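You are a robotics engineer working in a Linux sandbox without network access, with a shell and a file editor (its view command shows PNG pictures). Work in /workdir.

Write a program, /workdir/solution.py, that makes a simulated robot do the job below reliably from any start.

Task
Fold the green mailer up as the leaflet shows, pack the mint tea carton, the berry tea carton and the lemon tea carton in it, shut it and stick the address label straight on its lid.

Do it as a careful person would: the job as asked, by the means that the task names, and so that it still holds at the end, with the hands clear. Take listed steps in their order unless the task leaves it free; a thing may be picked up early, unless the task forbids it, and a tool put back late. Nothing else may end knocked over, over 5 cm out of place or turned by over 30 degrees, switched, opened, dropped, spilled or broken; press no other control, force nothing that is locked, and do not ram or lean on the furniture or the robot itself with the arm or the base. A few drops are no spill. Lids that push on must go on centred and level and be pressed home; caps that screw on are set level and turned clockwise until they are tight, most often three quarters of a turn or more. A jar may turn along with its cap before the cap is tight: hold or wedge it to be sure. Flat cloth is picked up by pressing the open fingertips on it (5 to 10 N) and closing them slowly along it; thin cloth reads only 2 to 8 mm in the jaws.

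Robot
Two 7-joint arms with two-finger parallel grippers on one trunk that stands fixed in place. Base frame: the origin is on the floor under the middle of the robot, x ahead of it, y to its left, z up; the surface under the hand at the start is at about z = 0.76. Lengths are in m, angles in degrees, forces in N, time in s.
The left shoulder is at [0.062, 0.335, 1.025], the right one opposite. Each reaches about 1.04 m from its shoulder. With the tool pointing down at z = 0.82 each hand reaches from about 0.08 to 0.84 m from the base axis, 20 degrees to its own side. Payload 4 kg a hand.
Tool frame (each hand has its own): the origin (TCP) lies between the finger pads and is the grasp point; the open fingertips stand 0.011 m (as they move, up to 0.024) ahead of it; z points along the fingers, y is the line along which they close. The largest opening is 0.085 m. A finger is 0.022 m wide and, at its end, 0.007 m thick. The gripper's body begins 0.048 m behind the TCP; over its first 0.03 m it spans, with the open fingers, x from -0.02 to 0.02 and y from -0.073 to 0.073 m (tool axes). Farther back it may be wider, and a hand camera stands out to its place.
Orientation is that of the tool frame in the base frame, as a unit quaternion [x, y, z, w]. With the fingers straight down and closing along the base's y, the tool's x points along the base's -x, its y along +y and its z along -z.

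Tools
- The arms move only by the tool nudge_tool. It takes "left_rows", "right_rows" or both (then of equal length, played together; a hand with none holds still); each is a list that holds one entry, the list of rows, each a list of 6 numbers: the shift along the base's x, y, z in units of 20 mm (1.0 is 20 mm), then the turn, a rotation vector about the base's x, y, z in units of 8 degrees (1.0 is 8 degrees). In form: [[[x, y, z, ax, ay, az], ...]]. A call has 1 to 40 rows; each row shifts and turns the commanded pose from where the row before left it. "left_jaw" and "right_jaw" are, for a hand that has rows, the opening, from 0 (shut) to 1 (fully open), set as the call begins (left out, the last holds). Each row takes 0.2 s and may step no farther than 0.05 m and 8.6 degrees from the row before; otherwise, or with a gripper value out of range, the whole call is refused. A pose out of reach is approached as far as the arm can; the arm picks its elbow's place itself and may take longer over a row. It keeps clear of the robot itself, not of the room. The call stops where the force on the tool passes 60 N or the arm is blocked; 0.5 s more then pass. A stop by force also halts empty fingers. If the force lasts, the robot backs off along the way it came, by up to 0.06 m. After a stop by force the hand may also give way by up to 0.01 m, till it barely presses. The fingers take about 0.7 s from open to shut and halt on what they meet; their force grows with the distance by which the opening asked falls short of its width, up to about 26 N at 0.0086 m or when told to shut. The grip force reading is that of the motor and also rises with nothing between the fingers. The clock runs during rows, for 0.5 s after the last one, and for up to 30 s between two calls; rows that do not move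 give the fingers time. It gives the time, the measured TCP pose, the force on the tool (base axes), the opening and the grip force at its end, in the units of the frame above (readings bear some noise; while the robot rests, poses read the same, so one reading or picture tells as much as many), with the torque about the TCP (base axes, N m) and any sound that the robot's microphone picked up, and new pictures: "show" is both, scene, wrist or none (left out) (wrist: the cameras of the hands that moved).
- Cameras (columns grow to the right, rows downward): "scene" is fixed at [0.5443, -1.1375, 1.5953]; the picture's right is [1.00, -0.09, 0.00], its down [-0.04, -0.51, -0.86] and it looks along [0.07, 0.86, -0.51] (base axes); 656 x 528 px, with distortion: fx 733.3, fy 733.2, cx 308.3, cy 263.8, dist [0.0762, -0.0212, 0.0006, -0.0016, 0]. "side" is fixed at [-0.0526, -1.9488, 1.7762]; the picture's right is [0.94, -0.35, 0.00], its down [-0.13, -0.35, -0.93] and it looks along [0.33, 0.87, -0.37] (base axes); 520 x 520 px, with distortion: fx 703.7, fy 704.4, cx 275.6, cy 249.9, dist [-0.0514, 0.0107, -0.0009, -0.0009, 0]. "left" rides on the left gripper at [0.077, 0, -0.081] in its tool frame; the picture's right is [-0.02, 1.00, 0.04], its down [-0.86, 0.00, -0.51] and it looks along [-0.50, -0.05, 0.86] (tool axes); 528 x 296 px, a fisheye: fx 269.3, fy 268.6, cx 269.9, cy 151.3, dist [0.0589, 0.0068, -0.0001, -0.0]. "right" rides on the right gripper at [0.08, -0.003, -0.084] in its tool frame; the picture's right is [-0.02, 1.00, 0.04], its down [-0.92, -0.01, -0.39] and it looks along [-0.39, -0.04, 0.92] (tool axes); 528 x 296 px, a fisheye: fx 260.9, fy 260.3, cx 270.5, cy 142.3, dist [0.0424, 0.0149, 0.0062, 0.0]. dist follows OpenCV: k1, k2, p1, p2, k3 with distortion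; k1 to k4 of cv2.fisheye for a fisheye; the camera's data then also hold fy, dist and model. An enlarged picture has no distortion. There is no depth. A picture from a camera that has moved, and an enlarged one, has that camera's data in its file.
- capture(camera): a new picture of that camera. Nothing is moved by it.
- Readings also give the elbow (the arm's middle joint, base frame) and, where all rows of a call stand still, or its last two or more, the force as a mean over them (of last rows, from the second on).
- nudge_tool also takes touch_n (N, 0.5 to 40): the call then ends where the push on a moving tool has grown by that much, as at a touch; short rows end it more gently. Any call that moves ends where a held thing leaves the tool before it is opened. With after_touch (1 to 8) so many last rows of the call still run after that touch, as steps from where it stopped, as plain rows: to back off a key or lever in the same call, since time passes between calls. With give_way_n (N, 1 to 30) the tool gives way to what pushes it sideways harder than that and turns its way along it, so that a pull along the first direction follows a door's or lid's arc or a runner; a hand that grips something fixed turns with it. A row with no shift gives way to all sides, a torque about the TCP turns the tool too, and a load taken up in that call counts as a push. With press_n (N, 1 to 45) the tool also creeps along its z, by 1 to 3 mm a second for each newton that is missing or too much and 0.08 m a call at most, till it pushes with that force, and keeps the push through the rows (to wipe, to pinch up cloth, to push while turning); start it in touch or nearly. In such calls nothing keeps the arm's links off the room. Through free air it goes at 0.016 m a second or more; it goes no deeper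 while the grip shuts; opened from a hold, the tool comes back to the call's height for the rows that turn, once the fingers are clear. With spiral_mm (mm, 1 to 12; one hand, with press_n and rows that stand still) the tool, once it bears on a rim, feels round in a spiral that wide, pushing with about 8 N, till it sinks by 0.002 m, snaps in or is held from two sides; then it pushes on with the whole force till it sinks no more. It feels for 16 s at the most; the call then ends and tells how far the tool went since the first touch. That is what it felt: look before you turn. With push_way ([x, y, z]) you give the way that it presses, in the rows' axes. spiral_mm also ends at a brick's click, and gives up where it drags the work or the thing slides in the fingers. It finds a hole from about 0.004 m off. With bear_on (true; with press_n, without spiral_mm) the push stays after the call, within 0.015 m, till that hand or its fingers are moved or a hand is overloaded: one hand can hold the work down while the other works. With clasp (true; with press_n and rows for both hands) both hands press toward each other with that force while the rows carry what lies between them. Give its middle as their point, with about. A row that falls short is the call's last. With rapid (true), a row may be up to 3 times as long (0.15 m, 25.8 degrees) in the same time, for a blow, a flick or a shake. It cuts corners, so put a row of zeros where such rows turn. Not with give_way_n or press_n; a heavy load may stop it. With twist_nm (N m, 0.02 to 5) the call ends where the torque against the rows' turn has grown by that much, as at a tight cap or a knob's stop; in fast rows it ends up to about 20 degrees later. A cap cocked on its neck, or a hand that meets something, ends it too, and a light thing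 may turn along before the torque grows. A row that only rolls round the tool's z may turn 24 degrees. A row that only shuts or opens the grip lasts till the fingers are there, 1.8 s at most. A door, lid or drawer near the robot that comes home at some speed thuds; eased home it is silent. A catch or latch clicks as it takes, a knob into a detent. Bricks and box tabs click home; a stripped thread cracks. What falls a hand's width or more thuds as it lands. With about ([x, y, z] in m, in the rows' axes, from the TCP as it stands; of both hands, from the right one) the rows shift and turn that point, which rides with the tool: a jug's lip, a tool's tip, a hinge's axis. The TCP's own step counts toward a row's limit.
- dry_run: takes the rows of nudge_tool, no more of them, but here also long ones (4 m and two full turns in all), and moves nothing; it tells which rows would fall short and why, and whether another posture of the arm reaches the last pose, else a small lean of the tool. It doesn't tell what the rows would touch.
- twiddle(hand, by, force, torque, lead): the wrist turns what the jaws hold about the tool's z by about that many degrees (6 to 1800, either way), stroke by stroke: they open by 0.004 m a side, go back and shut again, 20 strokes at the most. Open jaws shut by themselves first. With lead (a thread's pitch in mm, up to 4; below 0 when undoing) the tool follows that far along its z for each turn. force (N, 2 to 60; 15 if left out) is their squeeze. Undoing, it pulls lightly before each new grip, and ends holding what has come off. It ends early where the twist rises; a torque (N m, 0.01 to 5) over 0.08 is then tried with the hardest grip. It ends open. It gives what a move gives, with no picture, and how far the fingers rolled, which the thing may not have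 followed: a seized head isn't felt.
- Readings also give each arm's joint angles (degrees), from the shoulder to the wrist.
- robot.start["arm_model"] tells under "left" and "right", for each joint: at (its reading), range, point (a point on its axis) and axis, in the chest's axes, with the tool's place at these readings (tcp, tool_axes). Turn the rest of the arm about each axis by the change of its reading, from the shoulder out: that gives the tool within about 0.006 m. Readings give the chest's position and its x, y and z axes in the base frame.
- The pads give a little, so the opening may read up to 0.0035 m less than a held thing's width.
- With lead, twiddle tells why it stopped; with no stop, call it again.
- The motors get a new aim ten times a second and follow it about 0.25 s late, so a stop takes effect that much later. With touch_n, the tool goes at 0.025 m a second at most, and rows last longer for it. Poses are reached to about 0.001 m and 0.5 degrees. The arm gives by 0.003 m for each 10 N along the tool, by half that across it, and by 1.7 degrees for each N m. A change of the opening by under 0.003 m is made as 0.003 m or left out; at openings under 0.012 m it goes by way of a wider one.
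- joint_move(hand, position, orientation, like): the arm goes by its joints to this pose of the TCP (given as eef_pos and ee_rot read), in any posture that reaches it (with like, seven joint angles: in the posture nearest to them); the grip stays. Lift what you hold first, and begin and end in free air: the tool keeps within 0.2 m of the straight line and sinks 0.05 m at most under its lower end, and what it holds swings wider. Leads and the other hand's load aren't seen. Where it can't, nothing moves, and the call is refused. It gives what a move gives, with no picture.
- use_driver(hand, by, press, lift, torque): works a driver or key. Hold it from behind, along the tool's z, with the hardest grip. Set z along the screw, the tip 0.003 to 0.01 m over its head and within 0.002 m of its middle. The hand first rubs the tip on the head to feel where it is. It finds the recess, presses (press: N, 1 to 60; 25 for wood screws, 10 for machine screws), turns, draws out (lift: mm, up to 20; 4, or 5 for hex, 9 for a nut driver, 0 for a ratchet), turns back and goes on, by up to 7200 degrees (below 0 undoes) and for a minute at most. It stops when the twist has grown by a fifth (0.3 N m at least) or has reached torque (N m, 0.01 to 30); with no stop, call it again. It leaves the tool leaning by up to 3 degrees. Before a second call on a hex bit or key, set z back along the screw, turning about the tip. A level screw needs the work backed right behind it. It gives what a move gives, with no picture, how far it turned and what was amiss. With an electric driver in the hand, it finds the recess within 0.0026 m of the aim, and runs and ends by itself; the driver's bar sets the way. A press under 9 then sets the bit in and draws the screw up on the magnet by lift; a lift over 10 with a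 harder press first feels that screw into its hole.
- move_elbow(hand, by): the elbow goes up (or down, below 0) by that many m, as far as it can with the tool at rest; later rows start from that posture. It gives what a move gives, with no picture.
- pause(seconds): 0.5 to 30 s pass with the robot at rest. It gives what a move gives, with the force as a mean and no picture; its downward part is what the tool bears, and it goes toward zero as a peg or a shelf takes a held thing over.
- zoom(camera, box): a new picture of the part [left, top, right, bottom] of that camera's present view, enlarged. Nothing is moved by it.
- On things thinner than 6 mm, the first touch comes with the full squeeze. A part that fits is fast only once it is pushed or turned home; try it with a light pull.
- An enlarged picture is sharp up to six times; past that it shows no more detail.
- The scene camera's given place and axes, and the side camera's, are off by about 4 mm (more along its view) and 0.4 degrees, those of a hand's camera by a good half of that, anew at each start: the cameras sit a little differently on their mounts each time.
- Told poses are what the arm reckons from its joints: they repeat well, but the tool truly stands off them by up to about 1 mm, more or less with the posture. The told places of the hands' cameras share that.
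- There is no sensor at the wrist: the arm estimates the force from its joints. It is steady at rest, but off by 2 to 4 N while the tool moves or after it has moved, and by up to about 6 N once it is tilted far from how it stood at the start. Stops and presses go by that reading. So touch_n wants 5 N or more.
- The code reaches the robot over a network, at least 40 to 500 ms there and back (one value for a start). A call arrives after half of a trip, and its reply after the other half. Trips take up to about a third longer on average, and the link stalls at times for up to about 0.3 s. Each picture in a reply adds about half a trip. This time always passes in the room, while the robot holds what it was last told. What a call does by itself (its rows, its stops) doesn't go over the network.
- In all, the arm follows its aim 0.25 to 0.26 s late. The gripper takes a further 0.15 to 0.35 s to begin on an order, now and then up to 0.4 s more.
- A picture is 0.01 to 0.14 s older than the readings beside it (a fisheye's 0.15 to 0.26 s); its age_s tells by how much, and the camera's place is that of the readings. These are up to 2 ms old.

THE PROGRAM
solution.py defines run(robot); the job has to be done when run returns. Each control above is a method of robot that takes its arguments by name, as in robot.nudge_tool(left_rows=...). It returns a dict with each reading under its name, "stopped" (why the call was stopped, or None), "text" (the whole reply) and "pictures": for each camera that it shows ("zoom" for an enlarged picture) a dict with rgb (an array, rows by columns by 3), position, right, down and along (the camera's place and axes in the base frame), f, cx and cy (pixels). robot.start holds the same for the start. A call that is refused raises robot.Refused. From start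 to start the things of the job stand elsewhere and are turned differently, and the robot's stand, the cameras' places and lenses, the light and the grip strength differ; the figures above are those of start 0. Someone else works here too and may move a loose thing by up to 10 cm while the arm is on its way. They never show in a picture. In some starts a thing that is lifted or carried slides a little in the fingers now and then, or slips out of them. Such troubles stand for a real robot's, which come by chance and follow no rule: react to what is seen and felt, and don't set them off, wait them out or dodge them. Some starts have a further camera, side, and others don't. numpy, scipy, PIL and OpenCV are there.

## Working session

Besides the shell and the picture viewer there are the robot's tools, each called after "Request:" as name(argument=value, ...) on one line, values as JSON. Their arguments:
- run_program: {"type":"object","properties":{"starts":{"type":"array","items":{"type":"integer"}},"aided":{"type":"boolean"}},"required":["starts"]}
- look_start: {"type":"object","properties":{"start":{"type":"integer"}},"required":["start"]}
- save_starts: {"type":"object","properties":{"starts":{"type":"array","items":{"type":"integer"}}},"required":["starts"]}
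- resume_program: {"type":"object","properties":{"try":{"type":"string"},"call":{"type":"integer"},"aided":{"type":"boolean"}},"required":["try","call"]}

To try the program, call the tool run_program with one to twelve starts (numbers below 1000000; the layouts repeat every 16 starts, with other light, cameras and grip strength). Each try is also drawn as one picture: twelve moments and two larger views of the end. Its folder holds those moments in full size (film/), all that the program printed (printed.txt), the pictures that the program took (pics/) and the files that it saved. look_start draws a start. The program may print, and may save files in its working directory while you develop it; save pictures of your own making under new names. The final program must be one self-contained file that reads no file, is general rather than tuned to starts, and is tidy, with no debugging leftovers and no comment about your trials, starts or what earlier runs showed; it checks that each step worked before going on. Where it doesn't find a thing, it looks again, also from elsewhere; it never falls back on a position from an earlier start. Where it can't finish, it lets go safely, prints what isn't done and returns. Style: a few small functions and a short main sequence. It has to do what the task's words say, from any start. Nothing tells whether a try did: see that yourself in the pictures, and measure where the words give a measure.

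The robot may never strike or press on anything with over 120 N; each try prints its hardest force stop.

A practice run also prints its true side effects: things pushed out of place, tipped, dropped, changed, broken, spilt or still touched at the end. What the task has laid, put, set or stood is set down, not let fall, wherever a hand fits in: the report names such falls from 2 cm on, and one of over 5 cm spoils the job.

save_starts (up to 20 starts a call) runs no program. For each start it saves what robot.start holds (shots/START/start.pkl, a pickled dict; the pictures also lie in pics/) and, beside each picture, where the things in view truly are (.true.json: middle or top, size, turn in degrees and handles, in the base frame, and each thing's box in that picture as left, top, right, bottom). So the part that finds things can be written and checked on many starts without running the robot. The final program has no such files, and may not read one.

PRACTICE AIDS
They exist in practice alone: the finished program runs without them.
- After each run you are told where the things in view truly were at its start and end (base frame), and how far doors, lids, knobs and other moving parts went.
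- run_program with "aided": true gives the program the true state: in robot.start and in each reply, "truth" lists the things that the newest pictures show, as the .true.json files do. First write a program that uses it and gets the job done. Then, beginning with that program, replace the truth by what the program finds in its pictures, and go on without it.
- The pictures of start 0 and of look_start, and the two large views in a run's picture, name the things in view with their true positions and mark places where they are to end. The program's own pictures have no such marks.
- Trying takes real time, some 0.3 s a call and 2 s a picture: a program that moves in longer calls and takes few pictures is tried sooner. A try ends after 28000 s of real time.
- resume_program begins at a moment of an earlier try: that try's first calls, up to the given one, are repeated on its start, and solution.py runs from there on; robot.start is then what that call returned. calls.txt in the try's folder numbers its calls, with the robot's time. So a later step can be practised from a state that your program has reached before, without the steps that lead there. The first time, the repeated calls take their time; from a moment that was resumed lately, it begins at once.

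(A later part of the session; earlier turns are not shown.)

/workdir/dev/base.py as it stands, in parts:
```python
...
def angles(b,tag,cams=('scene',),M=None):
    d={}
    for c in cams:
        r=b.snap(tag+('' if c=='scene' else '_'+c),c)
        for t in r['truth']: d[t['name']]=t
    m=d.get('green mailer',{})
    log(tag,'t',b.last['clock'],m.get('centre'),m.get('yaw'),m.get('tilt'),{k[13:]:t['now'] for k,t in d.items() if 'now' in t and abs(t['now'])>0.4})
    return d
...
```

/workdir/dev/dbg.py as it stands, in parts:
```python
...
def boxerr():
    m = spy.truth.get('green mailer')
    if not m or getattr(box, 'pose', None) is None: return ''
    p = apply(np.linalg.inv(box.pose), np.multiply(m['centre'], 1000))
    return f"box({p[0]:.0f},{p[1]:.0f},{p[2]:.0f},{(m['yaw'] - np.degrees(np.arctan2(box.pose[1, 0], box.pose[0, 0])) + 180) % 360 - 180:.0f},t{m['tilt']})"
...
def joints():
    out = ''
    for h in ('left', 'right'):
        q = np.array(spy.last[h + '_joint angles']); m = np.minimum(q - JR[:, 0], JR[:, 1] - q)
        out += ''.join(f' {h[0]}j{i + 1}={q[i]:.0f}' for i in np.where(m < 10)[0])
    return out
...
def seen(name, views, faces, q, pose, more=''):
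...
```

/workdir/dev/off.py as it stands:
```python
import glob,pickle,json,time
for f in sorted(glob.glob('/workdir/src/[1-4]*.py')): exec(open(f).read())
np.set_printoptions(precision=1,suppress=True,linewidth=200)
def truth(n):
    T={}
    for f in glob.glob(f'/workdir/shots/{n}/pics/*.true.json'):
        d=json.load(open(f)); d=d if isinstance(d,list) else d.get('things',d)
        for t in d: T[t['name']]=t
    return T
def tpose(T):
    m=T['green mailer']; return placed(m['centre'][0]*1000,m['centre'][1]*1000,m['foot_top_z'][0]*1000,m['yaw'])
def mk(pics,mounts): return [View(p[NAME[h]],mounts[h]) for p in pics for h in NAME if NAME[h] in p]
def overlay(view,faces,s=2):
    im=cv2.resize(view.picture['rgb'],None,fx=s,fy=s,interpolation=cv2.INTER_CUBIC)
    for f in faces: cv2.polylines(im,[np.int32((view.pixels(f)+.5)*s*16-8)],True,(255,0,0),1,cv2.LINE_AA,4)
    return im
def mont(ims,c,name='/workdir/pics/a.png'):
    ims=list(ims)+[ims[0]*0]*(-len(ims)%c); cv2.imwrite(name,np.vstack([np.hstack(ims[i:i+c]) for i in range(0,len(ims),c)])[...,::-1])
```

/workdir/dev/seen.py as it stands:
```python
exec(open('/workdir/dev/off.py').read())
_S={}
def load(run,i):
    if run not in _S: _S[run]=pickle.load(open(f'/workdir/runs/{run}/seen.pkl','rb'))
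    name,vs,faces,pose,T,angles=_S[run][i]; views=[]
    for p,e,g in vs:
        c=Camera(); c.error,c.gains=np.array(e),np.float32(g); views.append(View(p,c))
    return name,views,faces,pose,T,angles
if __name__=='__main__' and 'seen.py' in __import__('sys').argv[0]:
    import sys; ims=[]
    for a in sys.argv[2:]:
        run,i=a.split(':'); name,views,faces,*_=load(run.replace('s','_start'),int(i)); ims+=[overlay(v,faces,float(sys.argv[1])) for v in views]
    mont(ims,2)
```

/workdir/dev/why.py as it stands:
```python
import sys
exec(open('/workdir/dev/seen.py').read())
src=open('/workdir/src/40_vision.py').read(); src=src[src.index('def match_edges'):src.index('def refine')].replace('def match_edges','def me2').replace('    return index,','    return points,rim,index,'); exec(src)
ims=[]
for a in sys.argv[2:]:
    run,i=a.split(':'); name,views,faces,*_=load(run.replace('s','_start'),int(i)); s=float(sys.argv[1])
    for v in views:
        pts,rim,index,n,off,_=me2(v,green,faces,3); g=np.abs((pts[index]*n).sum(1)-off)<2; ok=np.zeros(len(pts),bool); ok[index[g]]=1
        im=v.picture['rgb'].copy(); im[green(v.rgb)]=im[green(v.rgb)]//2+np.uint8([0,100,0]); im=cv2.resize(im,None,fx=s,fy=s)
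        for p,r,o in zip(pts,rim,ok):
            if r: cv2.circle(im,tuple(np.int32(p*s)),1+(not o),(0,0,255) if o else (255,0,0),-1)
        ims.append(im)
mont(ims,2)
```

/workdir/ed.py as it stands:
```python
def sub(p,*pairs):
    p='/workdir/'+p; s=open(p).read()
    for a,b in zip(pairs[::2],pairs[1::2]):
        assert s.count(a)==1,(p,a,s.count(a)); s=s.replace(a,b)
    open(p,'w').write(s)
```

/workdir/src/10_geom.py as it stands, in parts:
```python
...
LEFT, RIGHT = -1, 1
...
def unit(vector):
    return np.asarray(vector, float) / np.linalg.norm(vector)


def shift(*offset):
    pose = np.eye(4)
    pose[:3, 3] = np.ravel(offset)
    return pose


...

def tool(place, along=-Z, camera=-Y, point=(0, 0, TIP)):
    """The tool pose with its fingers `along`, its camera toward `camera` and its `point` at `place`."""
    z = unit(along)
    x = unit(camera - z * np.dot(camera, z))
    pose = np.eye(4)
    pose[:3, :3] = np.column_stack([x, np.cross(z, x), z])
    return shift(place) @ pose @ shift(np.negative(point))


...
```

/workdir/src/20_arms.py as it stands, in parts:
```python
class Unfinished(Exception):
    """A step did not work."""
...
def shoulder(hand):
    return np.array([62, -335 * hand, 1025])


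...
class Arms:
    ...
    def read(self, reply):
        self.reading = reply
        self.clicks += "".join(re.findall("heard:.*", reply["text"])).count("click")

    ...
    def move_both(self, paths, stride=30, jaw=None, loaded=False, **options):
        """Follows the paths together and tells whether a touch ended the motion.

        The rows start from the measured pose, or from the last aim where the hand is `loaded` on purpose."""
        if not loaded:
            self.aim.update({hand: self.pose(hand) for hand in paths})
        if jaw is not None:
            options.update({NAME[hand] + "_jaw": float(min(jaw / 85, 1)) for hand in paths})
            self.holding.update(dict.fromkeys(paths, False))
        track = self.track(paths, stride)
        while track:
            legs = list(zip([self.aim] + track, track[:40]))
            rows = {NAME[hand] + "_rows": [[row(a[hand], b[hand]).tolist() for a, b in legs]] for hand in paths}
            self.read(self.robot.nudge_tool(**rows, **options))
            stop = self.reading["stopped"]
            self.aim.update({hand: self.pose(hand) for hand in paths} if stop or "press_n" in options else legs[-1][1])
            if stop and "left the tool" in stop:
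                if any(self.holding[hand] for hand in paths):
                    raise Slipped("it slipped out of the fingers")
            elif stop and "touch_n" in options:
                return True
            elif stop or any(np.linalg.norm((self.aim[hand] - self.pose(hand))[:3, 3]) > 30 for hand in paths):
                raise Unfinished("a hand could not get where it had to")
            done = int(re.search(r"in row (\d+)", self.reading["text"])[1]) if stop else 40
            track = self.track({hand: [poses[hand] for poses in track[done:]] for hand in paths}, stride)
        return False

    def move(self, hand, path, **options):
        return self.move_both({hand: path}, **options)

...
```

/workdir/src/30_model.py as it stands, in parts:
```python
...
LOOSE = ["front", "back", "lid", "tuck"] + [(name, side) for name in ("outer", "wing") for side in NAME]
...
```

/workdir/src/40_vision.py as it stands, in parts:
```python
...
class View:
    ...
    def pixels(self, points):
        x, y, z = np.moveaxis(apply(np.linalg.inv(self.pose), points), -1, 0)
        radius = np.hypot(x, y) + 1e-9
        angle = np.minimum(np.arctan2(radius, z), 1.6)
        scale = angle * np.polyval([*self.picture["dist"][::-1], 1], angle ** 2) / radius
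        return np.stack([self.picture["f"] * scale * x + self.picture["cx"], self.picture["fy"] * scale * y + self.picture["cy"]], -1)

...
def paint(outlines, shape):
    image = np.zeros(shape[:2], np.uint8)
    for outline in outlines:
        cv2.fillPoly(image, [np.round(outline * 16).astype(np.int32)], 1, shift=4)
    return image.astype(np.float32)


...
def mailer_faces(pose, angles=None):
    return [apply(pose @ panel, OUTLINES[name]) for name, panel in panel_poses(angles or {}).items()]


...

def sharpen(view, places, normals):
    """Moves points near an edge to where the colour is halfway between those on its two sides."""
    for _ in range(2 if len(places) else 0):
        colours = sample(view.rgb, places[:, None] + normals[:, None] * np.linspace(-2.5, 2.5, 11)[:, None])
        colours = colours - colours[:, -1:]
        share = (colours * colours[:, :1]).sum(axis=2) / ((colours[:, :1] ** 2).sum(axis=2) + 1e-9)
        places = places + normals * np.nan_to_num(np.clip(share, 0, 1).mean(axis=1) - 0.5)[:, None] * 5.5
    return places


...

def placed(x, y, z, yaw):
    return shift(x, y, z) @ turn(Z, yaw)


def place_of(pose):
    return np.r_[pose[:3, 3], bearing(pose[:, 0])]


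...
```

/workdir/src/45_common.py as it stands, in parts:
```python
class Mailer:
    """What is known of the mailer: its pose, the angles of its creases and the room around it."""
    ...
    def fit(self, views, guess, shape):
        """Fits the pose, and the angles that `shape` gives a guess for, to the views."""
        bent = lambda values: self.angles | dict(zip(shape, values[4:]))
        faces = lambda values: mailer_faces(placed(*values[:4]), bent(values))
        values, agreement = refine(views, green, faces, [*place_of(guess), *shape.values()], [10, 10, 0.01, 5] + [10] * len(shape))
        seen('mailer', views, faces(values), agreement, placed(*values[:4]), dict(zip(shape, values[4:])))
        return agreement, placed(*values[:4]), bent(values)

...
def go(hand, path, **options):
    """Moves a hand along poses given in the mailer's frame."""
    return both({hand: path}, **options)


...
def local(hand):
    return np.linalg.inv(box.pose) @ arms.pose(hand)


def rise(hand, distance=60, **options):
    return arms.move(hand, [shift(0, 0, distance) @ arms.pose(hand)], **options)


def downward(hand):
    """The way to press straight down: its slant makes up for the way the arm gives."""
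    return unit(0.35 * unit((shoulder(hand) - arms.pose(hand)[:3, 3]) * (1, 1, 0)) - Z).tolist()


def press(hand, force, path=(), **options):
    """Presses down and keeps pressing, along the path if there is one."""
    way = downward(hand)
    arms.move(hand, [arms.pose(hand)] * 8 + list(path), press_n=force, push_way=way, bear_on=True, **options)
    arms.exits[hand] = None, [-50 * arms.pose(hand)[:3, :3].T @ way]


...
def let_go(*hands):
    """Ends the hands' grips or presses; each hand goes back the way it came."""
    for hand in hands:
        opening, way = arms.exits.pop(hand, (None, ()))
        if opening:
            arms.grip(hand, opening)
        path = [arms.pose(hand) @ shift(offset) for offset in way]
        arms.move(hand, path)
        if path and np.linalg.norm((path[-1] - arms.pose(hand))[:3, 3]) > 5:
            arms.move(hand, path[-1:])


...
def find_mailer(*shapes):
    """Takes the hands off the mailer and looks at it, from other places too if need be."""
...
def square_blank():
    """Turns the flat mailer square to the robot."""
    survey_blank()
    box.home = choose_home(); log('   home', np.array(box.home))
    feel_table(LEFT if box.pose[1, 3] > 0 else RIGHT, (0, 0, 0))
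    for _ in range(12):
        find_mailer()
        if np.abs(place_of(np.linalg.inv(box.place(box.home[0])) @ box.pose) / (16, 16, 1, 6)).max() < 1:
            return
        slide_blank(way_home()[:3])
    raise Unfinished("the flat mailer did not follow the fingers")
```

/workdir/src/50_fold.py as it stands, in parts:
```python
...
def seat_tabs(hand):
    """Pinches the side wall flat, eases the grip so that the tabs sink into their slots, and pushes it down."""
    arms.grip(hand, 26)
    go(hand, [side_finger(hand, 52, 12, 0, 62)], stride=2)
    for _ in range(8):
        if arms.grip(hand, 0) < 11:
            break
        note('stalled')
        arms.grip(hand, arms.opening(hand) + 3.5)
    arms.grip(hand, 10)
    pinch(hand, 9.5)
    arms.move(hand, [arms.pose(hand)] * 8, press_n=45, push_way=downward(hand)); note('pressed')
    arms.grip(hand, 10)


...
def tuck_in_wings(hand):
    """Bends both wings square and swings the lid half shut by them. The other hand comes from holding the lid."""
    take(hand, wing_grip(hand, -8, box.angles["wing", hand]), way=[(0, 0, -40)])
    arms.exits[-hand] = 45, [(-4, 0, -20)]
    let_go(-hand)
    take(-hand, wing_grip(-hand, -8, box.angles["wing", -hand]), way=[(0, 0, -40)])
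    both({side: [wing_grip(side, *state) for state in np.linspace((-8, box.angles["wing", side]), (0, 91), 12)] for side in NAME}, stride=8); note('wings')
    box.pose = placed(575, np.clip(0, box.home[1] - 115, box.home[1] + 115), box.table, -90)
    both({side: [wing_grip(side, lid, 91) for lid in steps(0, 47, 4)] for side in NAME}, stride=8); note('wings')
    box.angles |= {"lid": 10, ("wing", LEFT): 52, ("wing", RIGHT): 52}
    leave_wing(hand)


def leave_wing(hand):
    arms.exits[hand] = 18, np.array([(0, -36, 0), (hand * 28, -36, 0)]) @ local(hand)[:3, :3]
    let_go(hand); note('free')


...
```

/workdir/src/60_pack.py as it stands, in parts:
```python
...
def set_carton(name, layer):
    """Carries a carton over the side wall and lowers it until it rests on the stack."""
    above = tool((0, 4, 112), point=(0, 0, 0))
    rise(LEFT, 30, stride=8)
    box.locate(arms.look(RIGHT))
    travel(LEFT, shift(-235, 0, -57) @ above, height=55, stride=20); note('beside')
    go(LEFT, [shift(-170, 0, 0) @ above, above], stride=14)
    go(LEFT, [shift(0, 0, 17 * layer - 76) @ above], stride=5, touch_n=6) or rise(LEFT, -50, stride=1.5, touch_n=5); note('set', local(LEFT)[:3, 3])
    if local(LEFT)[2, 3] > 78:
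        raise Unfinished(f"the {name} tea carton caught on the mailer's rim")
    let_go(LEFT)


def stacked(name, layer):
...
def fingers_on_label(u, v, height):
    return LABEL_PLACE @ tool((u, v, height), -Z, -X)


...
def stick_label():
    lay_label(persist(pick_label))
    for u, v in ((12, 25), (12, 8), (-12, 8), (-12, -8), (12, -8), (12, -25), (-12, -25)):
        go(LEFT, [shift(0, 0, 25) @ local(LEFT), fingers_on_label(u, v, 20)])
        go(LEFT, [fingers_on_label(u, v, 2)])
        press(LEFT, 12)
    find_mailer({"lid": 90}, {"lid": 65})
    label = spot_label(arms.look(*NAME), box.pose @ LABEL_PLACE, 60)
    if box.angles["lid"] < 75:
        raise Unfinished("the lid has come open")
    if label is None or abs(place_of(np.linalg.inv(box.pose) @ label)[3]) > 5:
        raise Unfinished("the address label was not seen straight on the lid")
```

```bash
cd /workdir && python3 dev/why.py 1.3 056s28:42 && cp pics/a.png pics/b.png && python3 - <<'E'
from PIL import Image
a=Image.open('/workdir/runs/056_start28/film.png'); print(a.size)
E
```

```text
(1280, 1000)
```

View /workdir/pics/b.png

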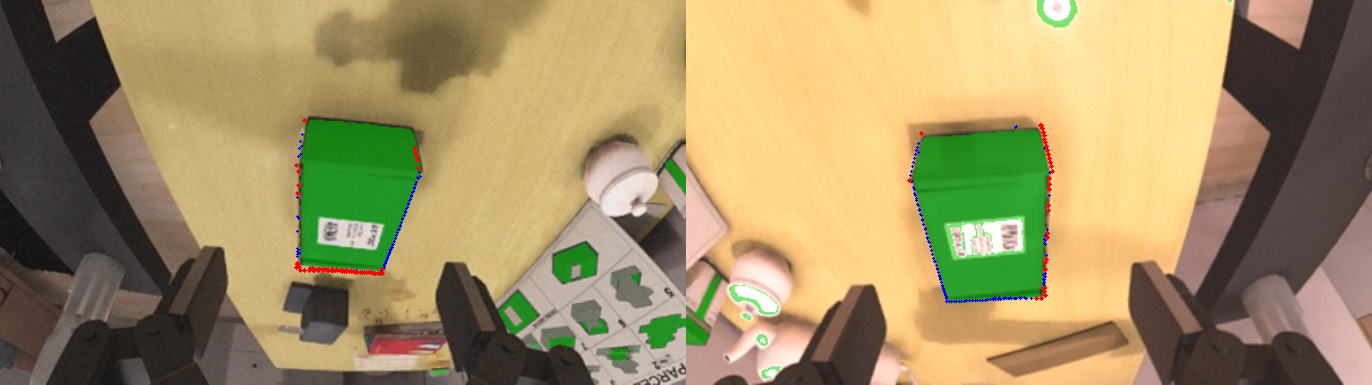

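```bash
cd /workdir && cat > /tmp/t.py <<'E'
exec(open('/workdir/dev/seen.py').read())
ims=[]
for run,i in (('056_start28',42),('053_start20',-2),('053_start26',-2)):
    load(run,0); i=max(k for k,s in enumerate(_S[run]) if s[0]=='mailer' and len(s[1])==2)
    name,views,faces,pose,T,ang=load(run,i); ang=ang|dict.fromkeys(["lid", "tuck", ("wing", LEFT), ("wing", RIGHT)], 90)
    print(run,i,place_of(np.linalg.inv(tpose(T))@pose),[v.camera.error for v in views])
    for v in views:
        f=mailer_faces(tpose(T),ang); s=5
        im=cv2.resize(v.picture['rgb'],None,fx=s,fy=s,interpolation=cv2.INTER_CUBIC)
        m=paint([(v.pixels(x)+.5)*s-.5 for x in f],im.shape); c=max(cv2.findContours(np.uint8(m),0,1)[0],key=len)
        for p in c[::6,0]: cv2.circle(im,tuple(p),1,(255,0,0),-1)
        x,y=c.mean(0)[0].astype(int); ims.append(cv2.resize(im[y-400:y+400,x-310:x+310],None,fx=.7,fy=.7,interpolation=cv2.INTER_AREA))
mont(ims,3)
E
python3 /tmp/t.py
```

```text
056_start28 43 [ 4.3 -1.7 -0.  -0.4] [array([ 2.3, -0.4, -1.6,  0.2,  0.2, -0.2]), array([ 0.5,  1.4,  2.4, -0.2,  0.1,  0. ])]
053_start20 40 [-0.2  0.4  0.1  0.5] [array([ 3.2, -0.2,  1.1,  0.1,  0.4, -0.2]), array([-0.5, -0.2, -1.2,  0.1,  0. , -0.3])]
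053_start26 40 [ 2.4 -0.6 -0.3  0.3] [array([-0.5,  2.6,  1.9,  0.1, -0. ,  0. ]), array([ 0.1,  1.7,  3.3, -0.1,  0. , -0.3])]
```

View /workdir/pics/a.png

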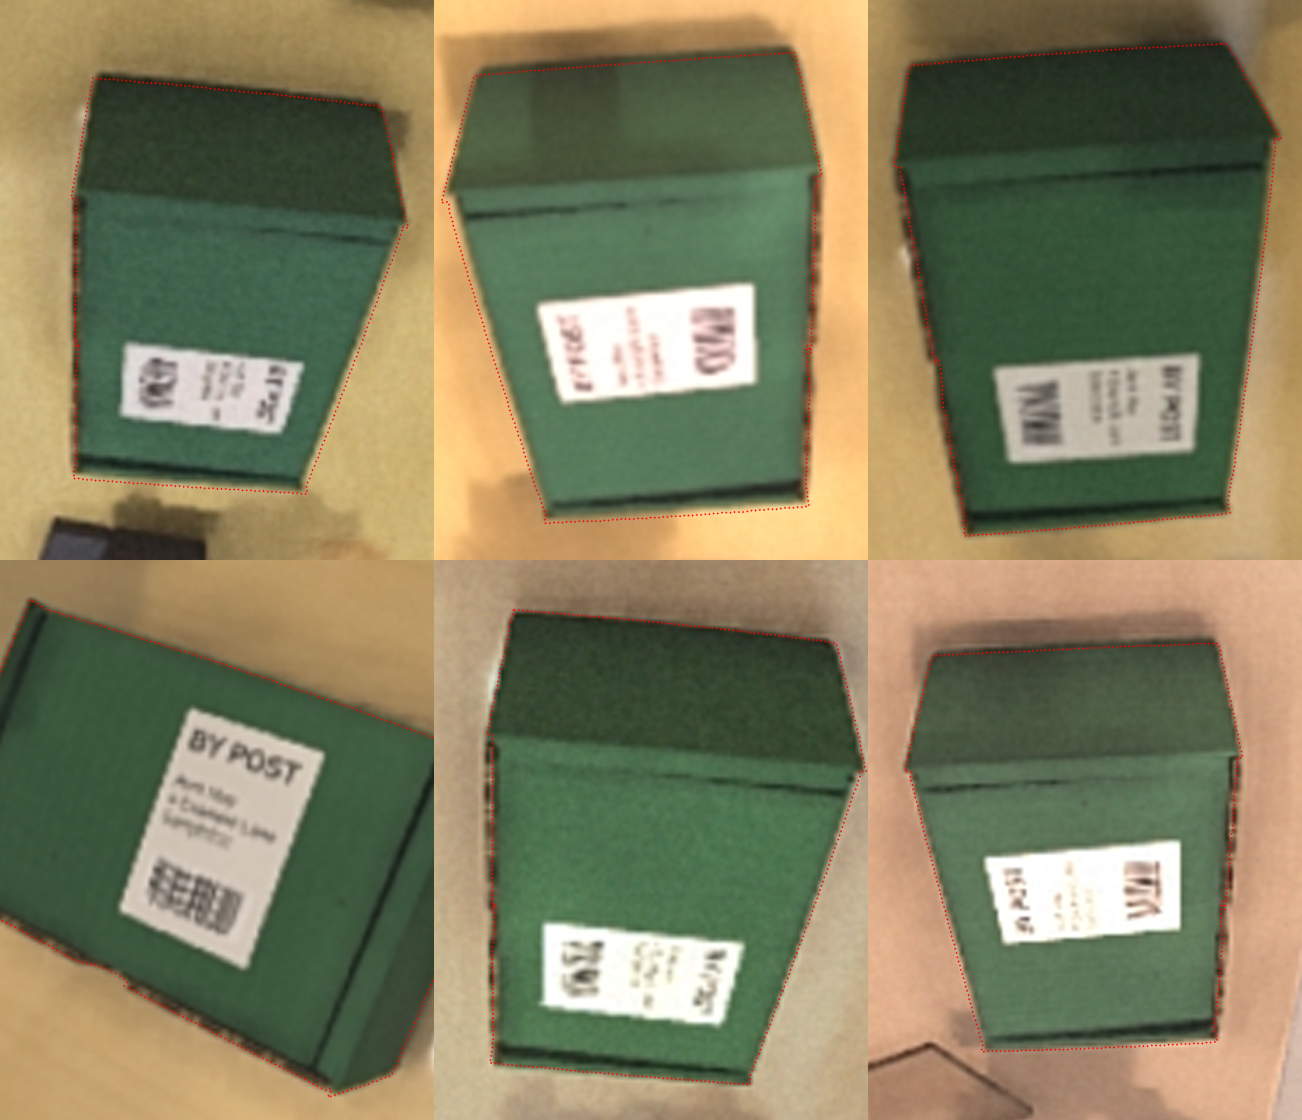

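```bash
cd /workdir && nproc && cat > dev/evalfit.py <<'E'
import sys,os
exec(open('/workdir/dev/seen.py').read())
note=log=seen=lambda *a,**k:None
src=open('/workdir/src/40_vision.py').read(); src=src[src.index('def sharpen'):src.index('def placed')]
for a,b in zip(sys.argv[1::2],sys.argv[2::2]): assert a in src; src=src.replace(a,b)
exec(src)
R={}
for d in sorted(glob.glob('/workdir/runs/05[3-9]_start*')):
    run=os.path.basename(d)
    if not os.path.exists(d+'/seen.pkl') or not pickle.load(open(d+'/seen.pkl','rb')): continue
    load(run,0); S=_S[run]
    for i in range(1,len(S)-1):
        if S[i][0]!='mailer' or S[i+1][1][0][0] is S[i][1][0][0] or 'green mailer' not in S[i][4]: continue
        name,views,faces,pose,T,ang=load(run,i); nxt=S[i+1][5]
        b=Mailer(); b.angles=ang|{k:nxt[k] for k in LOOSE if k not in('front','back') or ang[k]<30 or ang[k]==90}
        for k in [('outer',1),('outer',-1)]:
            if nxt[k]==90: b.angles[k]=ang[k]
        b.pose=placed(*tpose(T)[:2,3],pose[2,3],place_of(tpose(T))[3])@placed(3,-3,0,1)
        q,p,_=b.fit(views,b.pose,{n:b.angles[n] for n in LOOSE if 3<abs(b.angles[n])!=90})
        stage=('shut' if b.angles['lid']>80 else 'tray' if b.angles['inner',1] else 'half' if b.angles['back']>30 else 'flat')+str(len(views))
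        R.setdefault(stage,[]).append([q*100,*np.abs(place_of(np.linalg.inv(tpose(T))@p))[[0,1,3]]])
    del _S[run]
for k,r in R.items(): r=np.array(r); print(k,len(r),'q',np.percentile(r[:,0],[0,10,50]).round(),'err50',np.median(r[:,1:],0),'90',np.percentile(r[:,1:],90,0),'max',r[:,1:].max(0))
E
(python3 dev/evalfit.py > /tmp/o1 & python3 dev/evalfit.py "range(-2, 5)" "[-3, 3, 4]" > /tmp/o2 & python3 dev/evalfit.py "range(-2, 5)" "[-3, 3, 4]" "offsets + 1" "offsets + 2" > /tmp/o3; wait); tail -n 9 /tmp/o1 /tmp/o2 /tmp/o3
```

```text
2
==> /tmp/o1 <==
flat2 63 q [82. 92. 99.] err50 [0.6 0.6 0.3] 90 [1.1 1.3 0.6] max [1.4 2.4 0.7]
half2 91 q [66. 77. 86.] err50 [0.4 0.5 0.1] 90 [1.3 1.3 0.4] max [3.  2.2 1. ]
tray2 39 q [19. 46. 90.] err50 [0.6 0.7 0.2] 90 [1.4 1.3 0.6] max [4.3 2.  0.8]
tray1 35 q [82. 85. 95.] err50 [1.8 0.6 0.2] 90 [3.4 1.8 0.6] max [3.8 2.  1.2]
shut2 20 q [26. 39. 64.] err50 [1.2 0.7 0.3] 90 [3.2 1.9 0.6] max [4.4 4.6 2. ]
shut1 2 q [50. 53. 63.] err50 [4.9 6.2 5.2] 90 [5.5 9.4 8.8] max [ 5.7 10.2  9.7]

==> /tmp/o2 <==
flat2 63 q [80. 88. 98.] err50 [0.6 0.6 0.3] 90 [1.1 1.3 0.6] max [1.5 2.  0.8]
half2 91 q [61. 70. 79.] err50 [0.4 0.6 0.1] 90 [1.3 1.1 0.4] max [2.7 1.9 0.9]
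tray2 39 q [23. 44. 65.] err50 [0.6 0.7 0.3] 90 [1.8 1.1 0.6] max [3.1 1.9 0.8]
tray1 35 q [57. 63. 74.] err50 [1.7 0.4 0.2] 90 [2.7 1.6 0.6] max [3.  1.8 1.2]
shut2 20 q [30. 38. 58.] err50 [1.  0.7 0.3] 90 [2.4 1.8 0.7] max [3.4 4.3 2.1]
shut1 2 q [56. 59. 70.] err50 [5.5 6.7 5. ] 90 [ 5.9 10.4  8.5] max [ 6.  11.3  9.3]

==> /tmp/o3 <==
flat2 63 q [85. 91. 99.] err50 [0.6 0.7 0.3] 90 [1.1 1.3 0.5] max [1.6 2.  0.8]
half2 91 q [65. 79. 87.] err50 [0.4 0.6 0.1] 90 [1.1 1.  0.4] max [2.1 1.6 0.6]
tray2 39 q [32. 55. 84.] err50 [0.6 0.5 0.2] 90 [1.6 1.1 0.5] max [2.9 1.8 0.7]
tray1 35 q [80. 83. 92.] err50 [1.7 0.3 0.3] 90 [2.9 1.3 0.7] max [3.  1.8 1.1]
shut2 20 q [43. 55. 74.] err50 [0.6 0.8 0.3] 90 [1.9 2.1 1.1] max [3.2 4.3 4.9]
shut1 2 q [56. 59. 72.] err50 [2.5 7.  0.7] 90 [ 2.9 10.8  0.7] max [ 3.  11.8  0.7]
```

```bash
cd /workdir && python3 - <<'E'
from ed import sub
sub('src/20_arms.py','''            elif stop or any(np.linalg.norm((self.aim[hand] - self.pose(hand))[:3, 3]) > 30 for hand in paths):''',
'''            elif stop or "out of reach" in self.reading["text"] and any(apart(self.aim[hand], self.pose(hand)) > 30 for hand in paths):''')
sub('src/10_geom.py','''def tool(''','''def apart(pose, other):
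    return np.linalg.norm((pose - other)[:3, 3])


def tool(''')
sub('src/40_vision.py',"range(-2, 5)","[-3, 3, 4]","offsets + 1","offsets + 2")
sub('src/45_common.py','''def press(hand, force, path=(), **options):
    """Presses down and keeps pressing, along the path if there is one."""
    way = downward(hand)
    arms.move(hand, [arms.pose(hand)] * 8 + list(path), press_n=force, push_way=way, bear_on=True, **options)
    arms.exits[hand] = None, [-50 * arms.pose(hand)[:3, :3].T @ way]
''','''def press(hand, force, bear_on=True):
    """Presses straight down; the slant of the push makes up for the way the arm gives."""
    way = unit(0.35 * unit((shoulder(hand) - arms.pose(hand)[:3, 3]) * (1, 1, 0)) - Z)
    arms.move(hand, [arms.pose(hand)] * 8, press_n=force, push_way=way.tolist(), bear_on=bear_on)
    back = -arms.pose(hand)[:3, :3].T @ way
    opening, offsets = arms.exits.get(hand, (None, [20 * back]))
    arms.exits[hand] = opening, [0.68 * force * back + offset for offset in [0, *offsets]]
''','''def downward(hand):
    """The way to press straight down: its slant makes up for the way the arm gives."""
    return unit(0.35 * unit((shoulder(hand) - arms.pose(hand)[:3, 3]) * (1, 1, 0)) - Z).tolist()


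''','','np.linalg.norm((path[-1] - arms.pose(hand))[:3, 3]) > 5','apart(path[-1], arms.pose(hand)) > 5')
sub('src/50_fold.py',"arms.move(hand, [arms.pose(hand)] * 8, press_n=45, push_way=downward(hand))","press(hand, 45, bear_on=False)",
'''    leave_wing(hand)


def leave''','''    leave_wing(hand)
    rise(hand, 95)


def leave''')
sub('src/60_pack.py','''        go(LEFT, [shift(0, 0, 25) @ local(LEFT), fingers_on_label(u, v, 20)])
        go(LEFT, [fingers_on_label(u, v, 2)])
''','''        let_go(LEFT)
        go(LEFT, [fingers_on_label(u, v, 20), fingers_on_label(u, v, 2)])
''','''    find_mailer({"lid": 90}, {"lid": 65})
''','''    find_mailer()
''','''    if box.angles["lid"] < 75:
        raise Unfinished("the lid has come open")
''','','straight on the lid','straight on the shut lid')
E
./mk.sh x1
```

```text
(no output)
```

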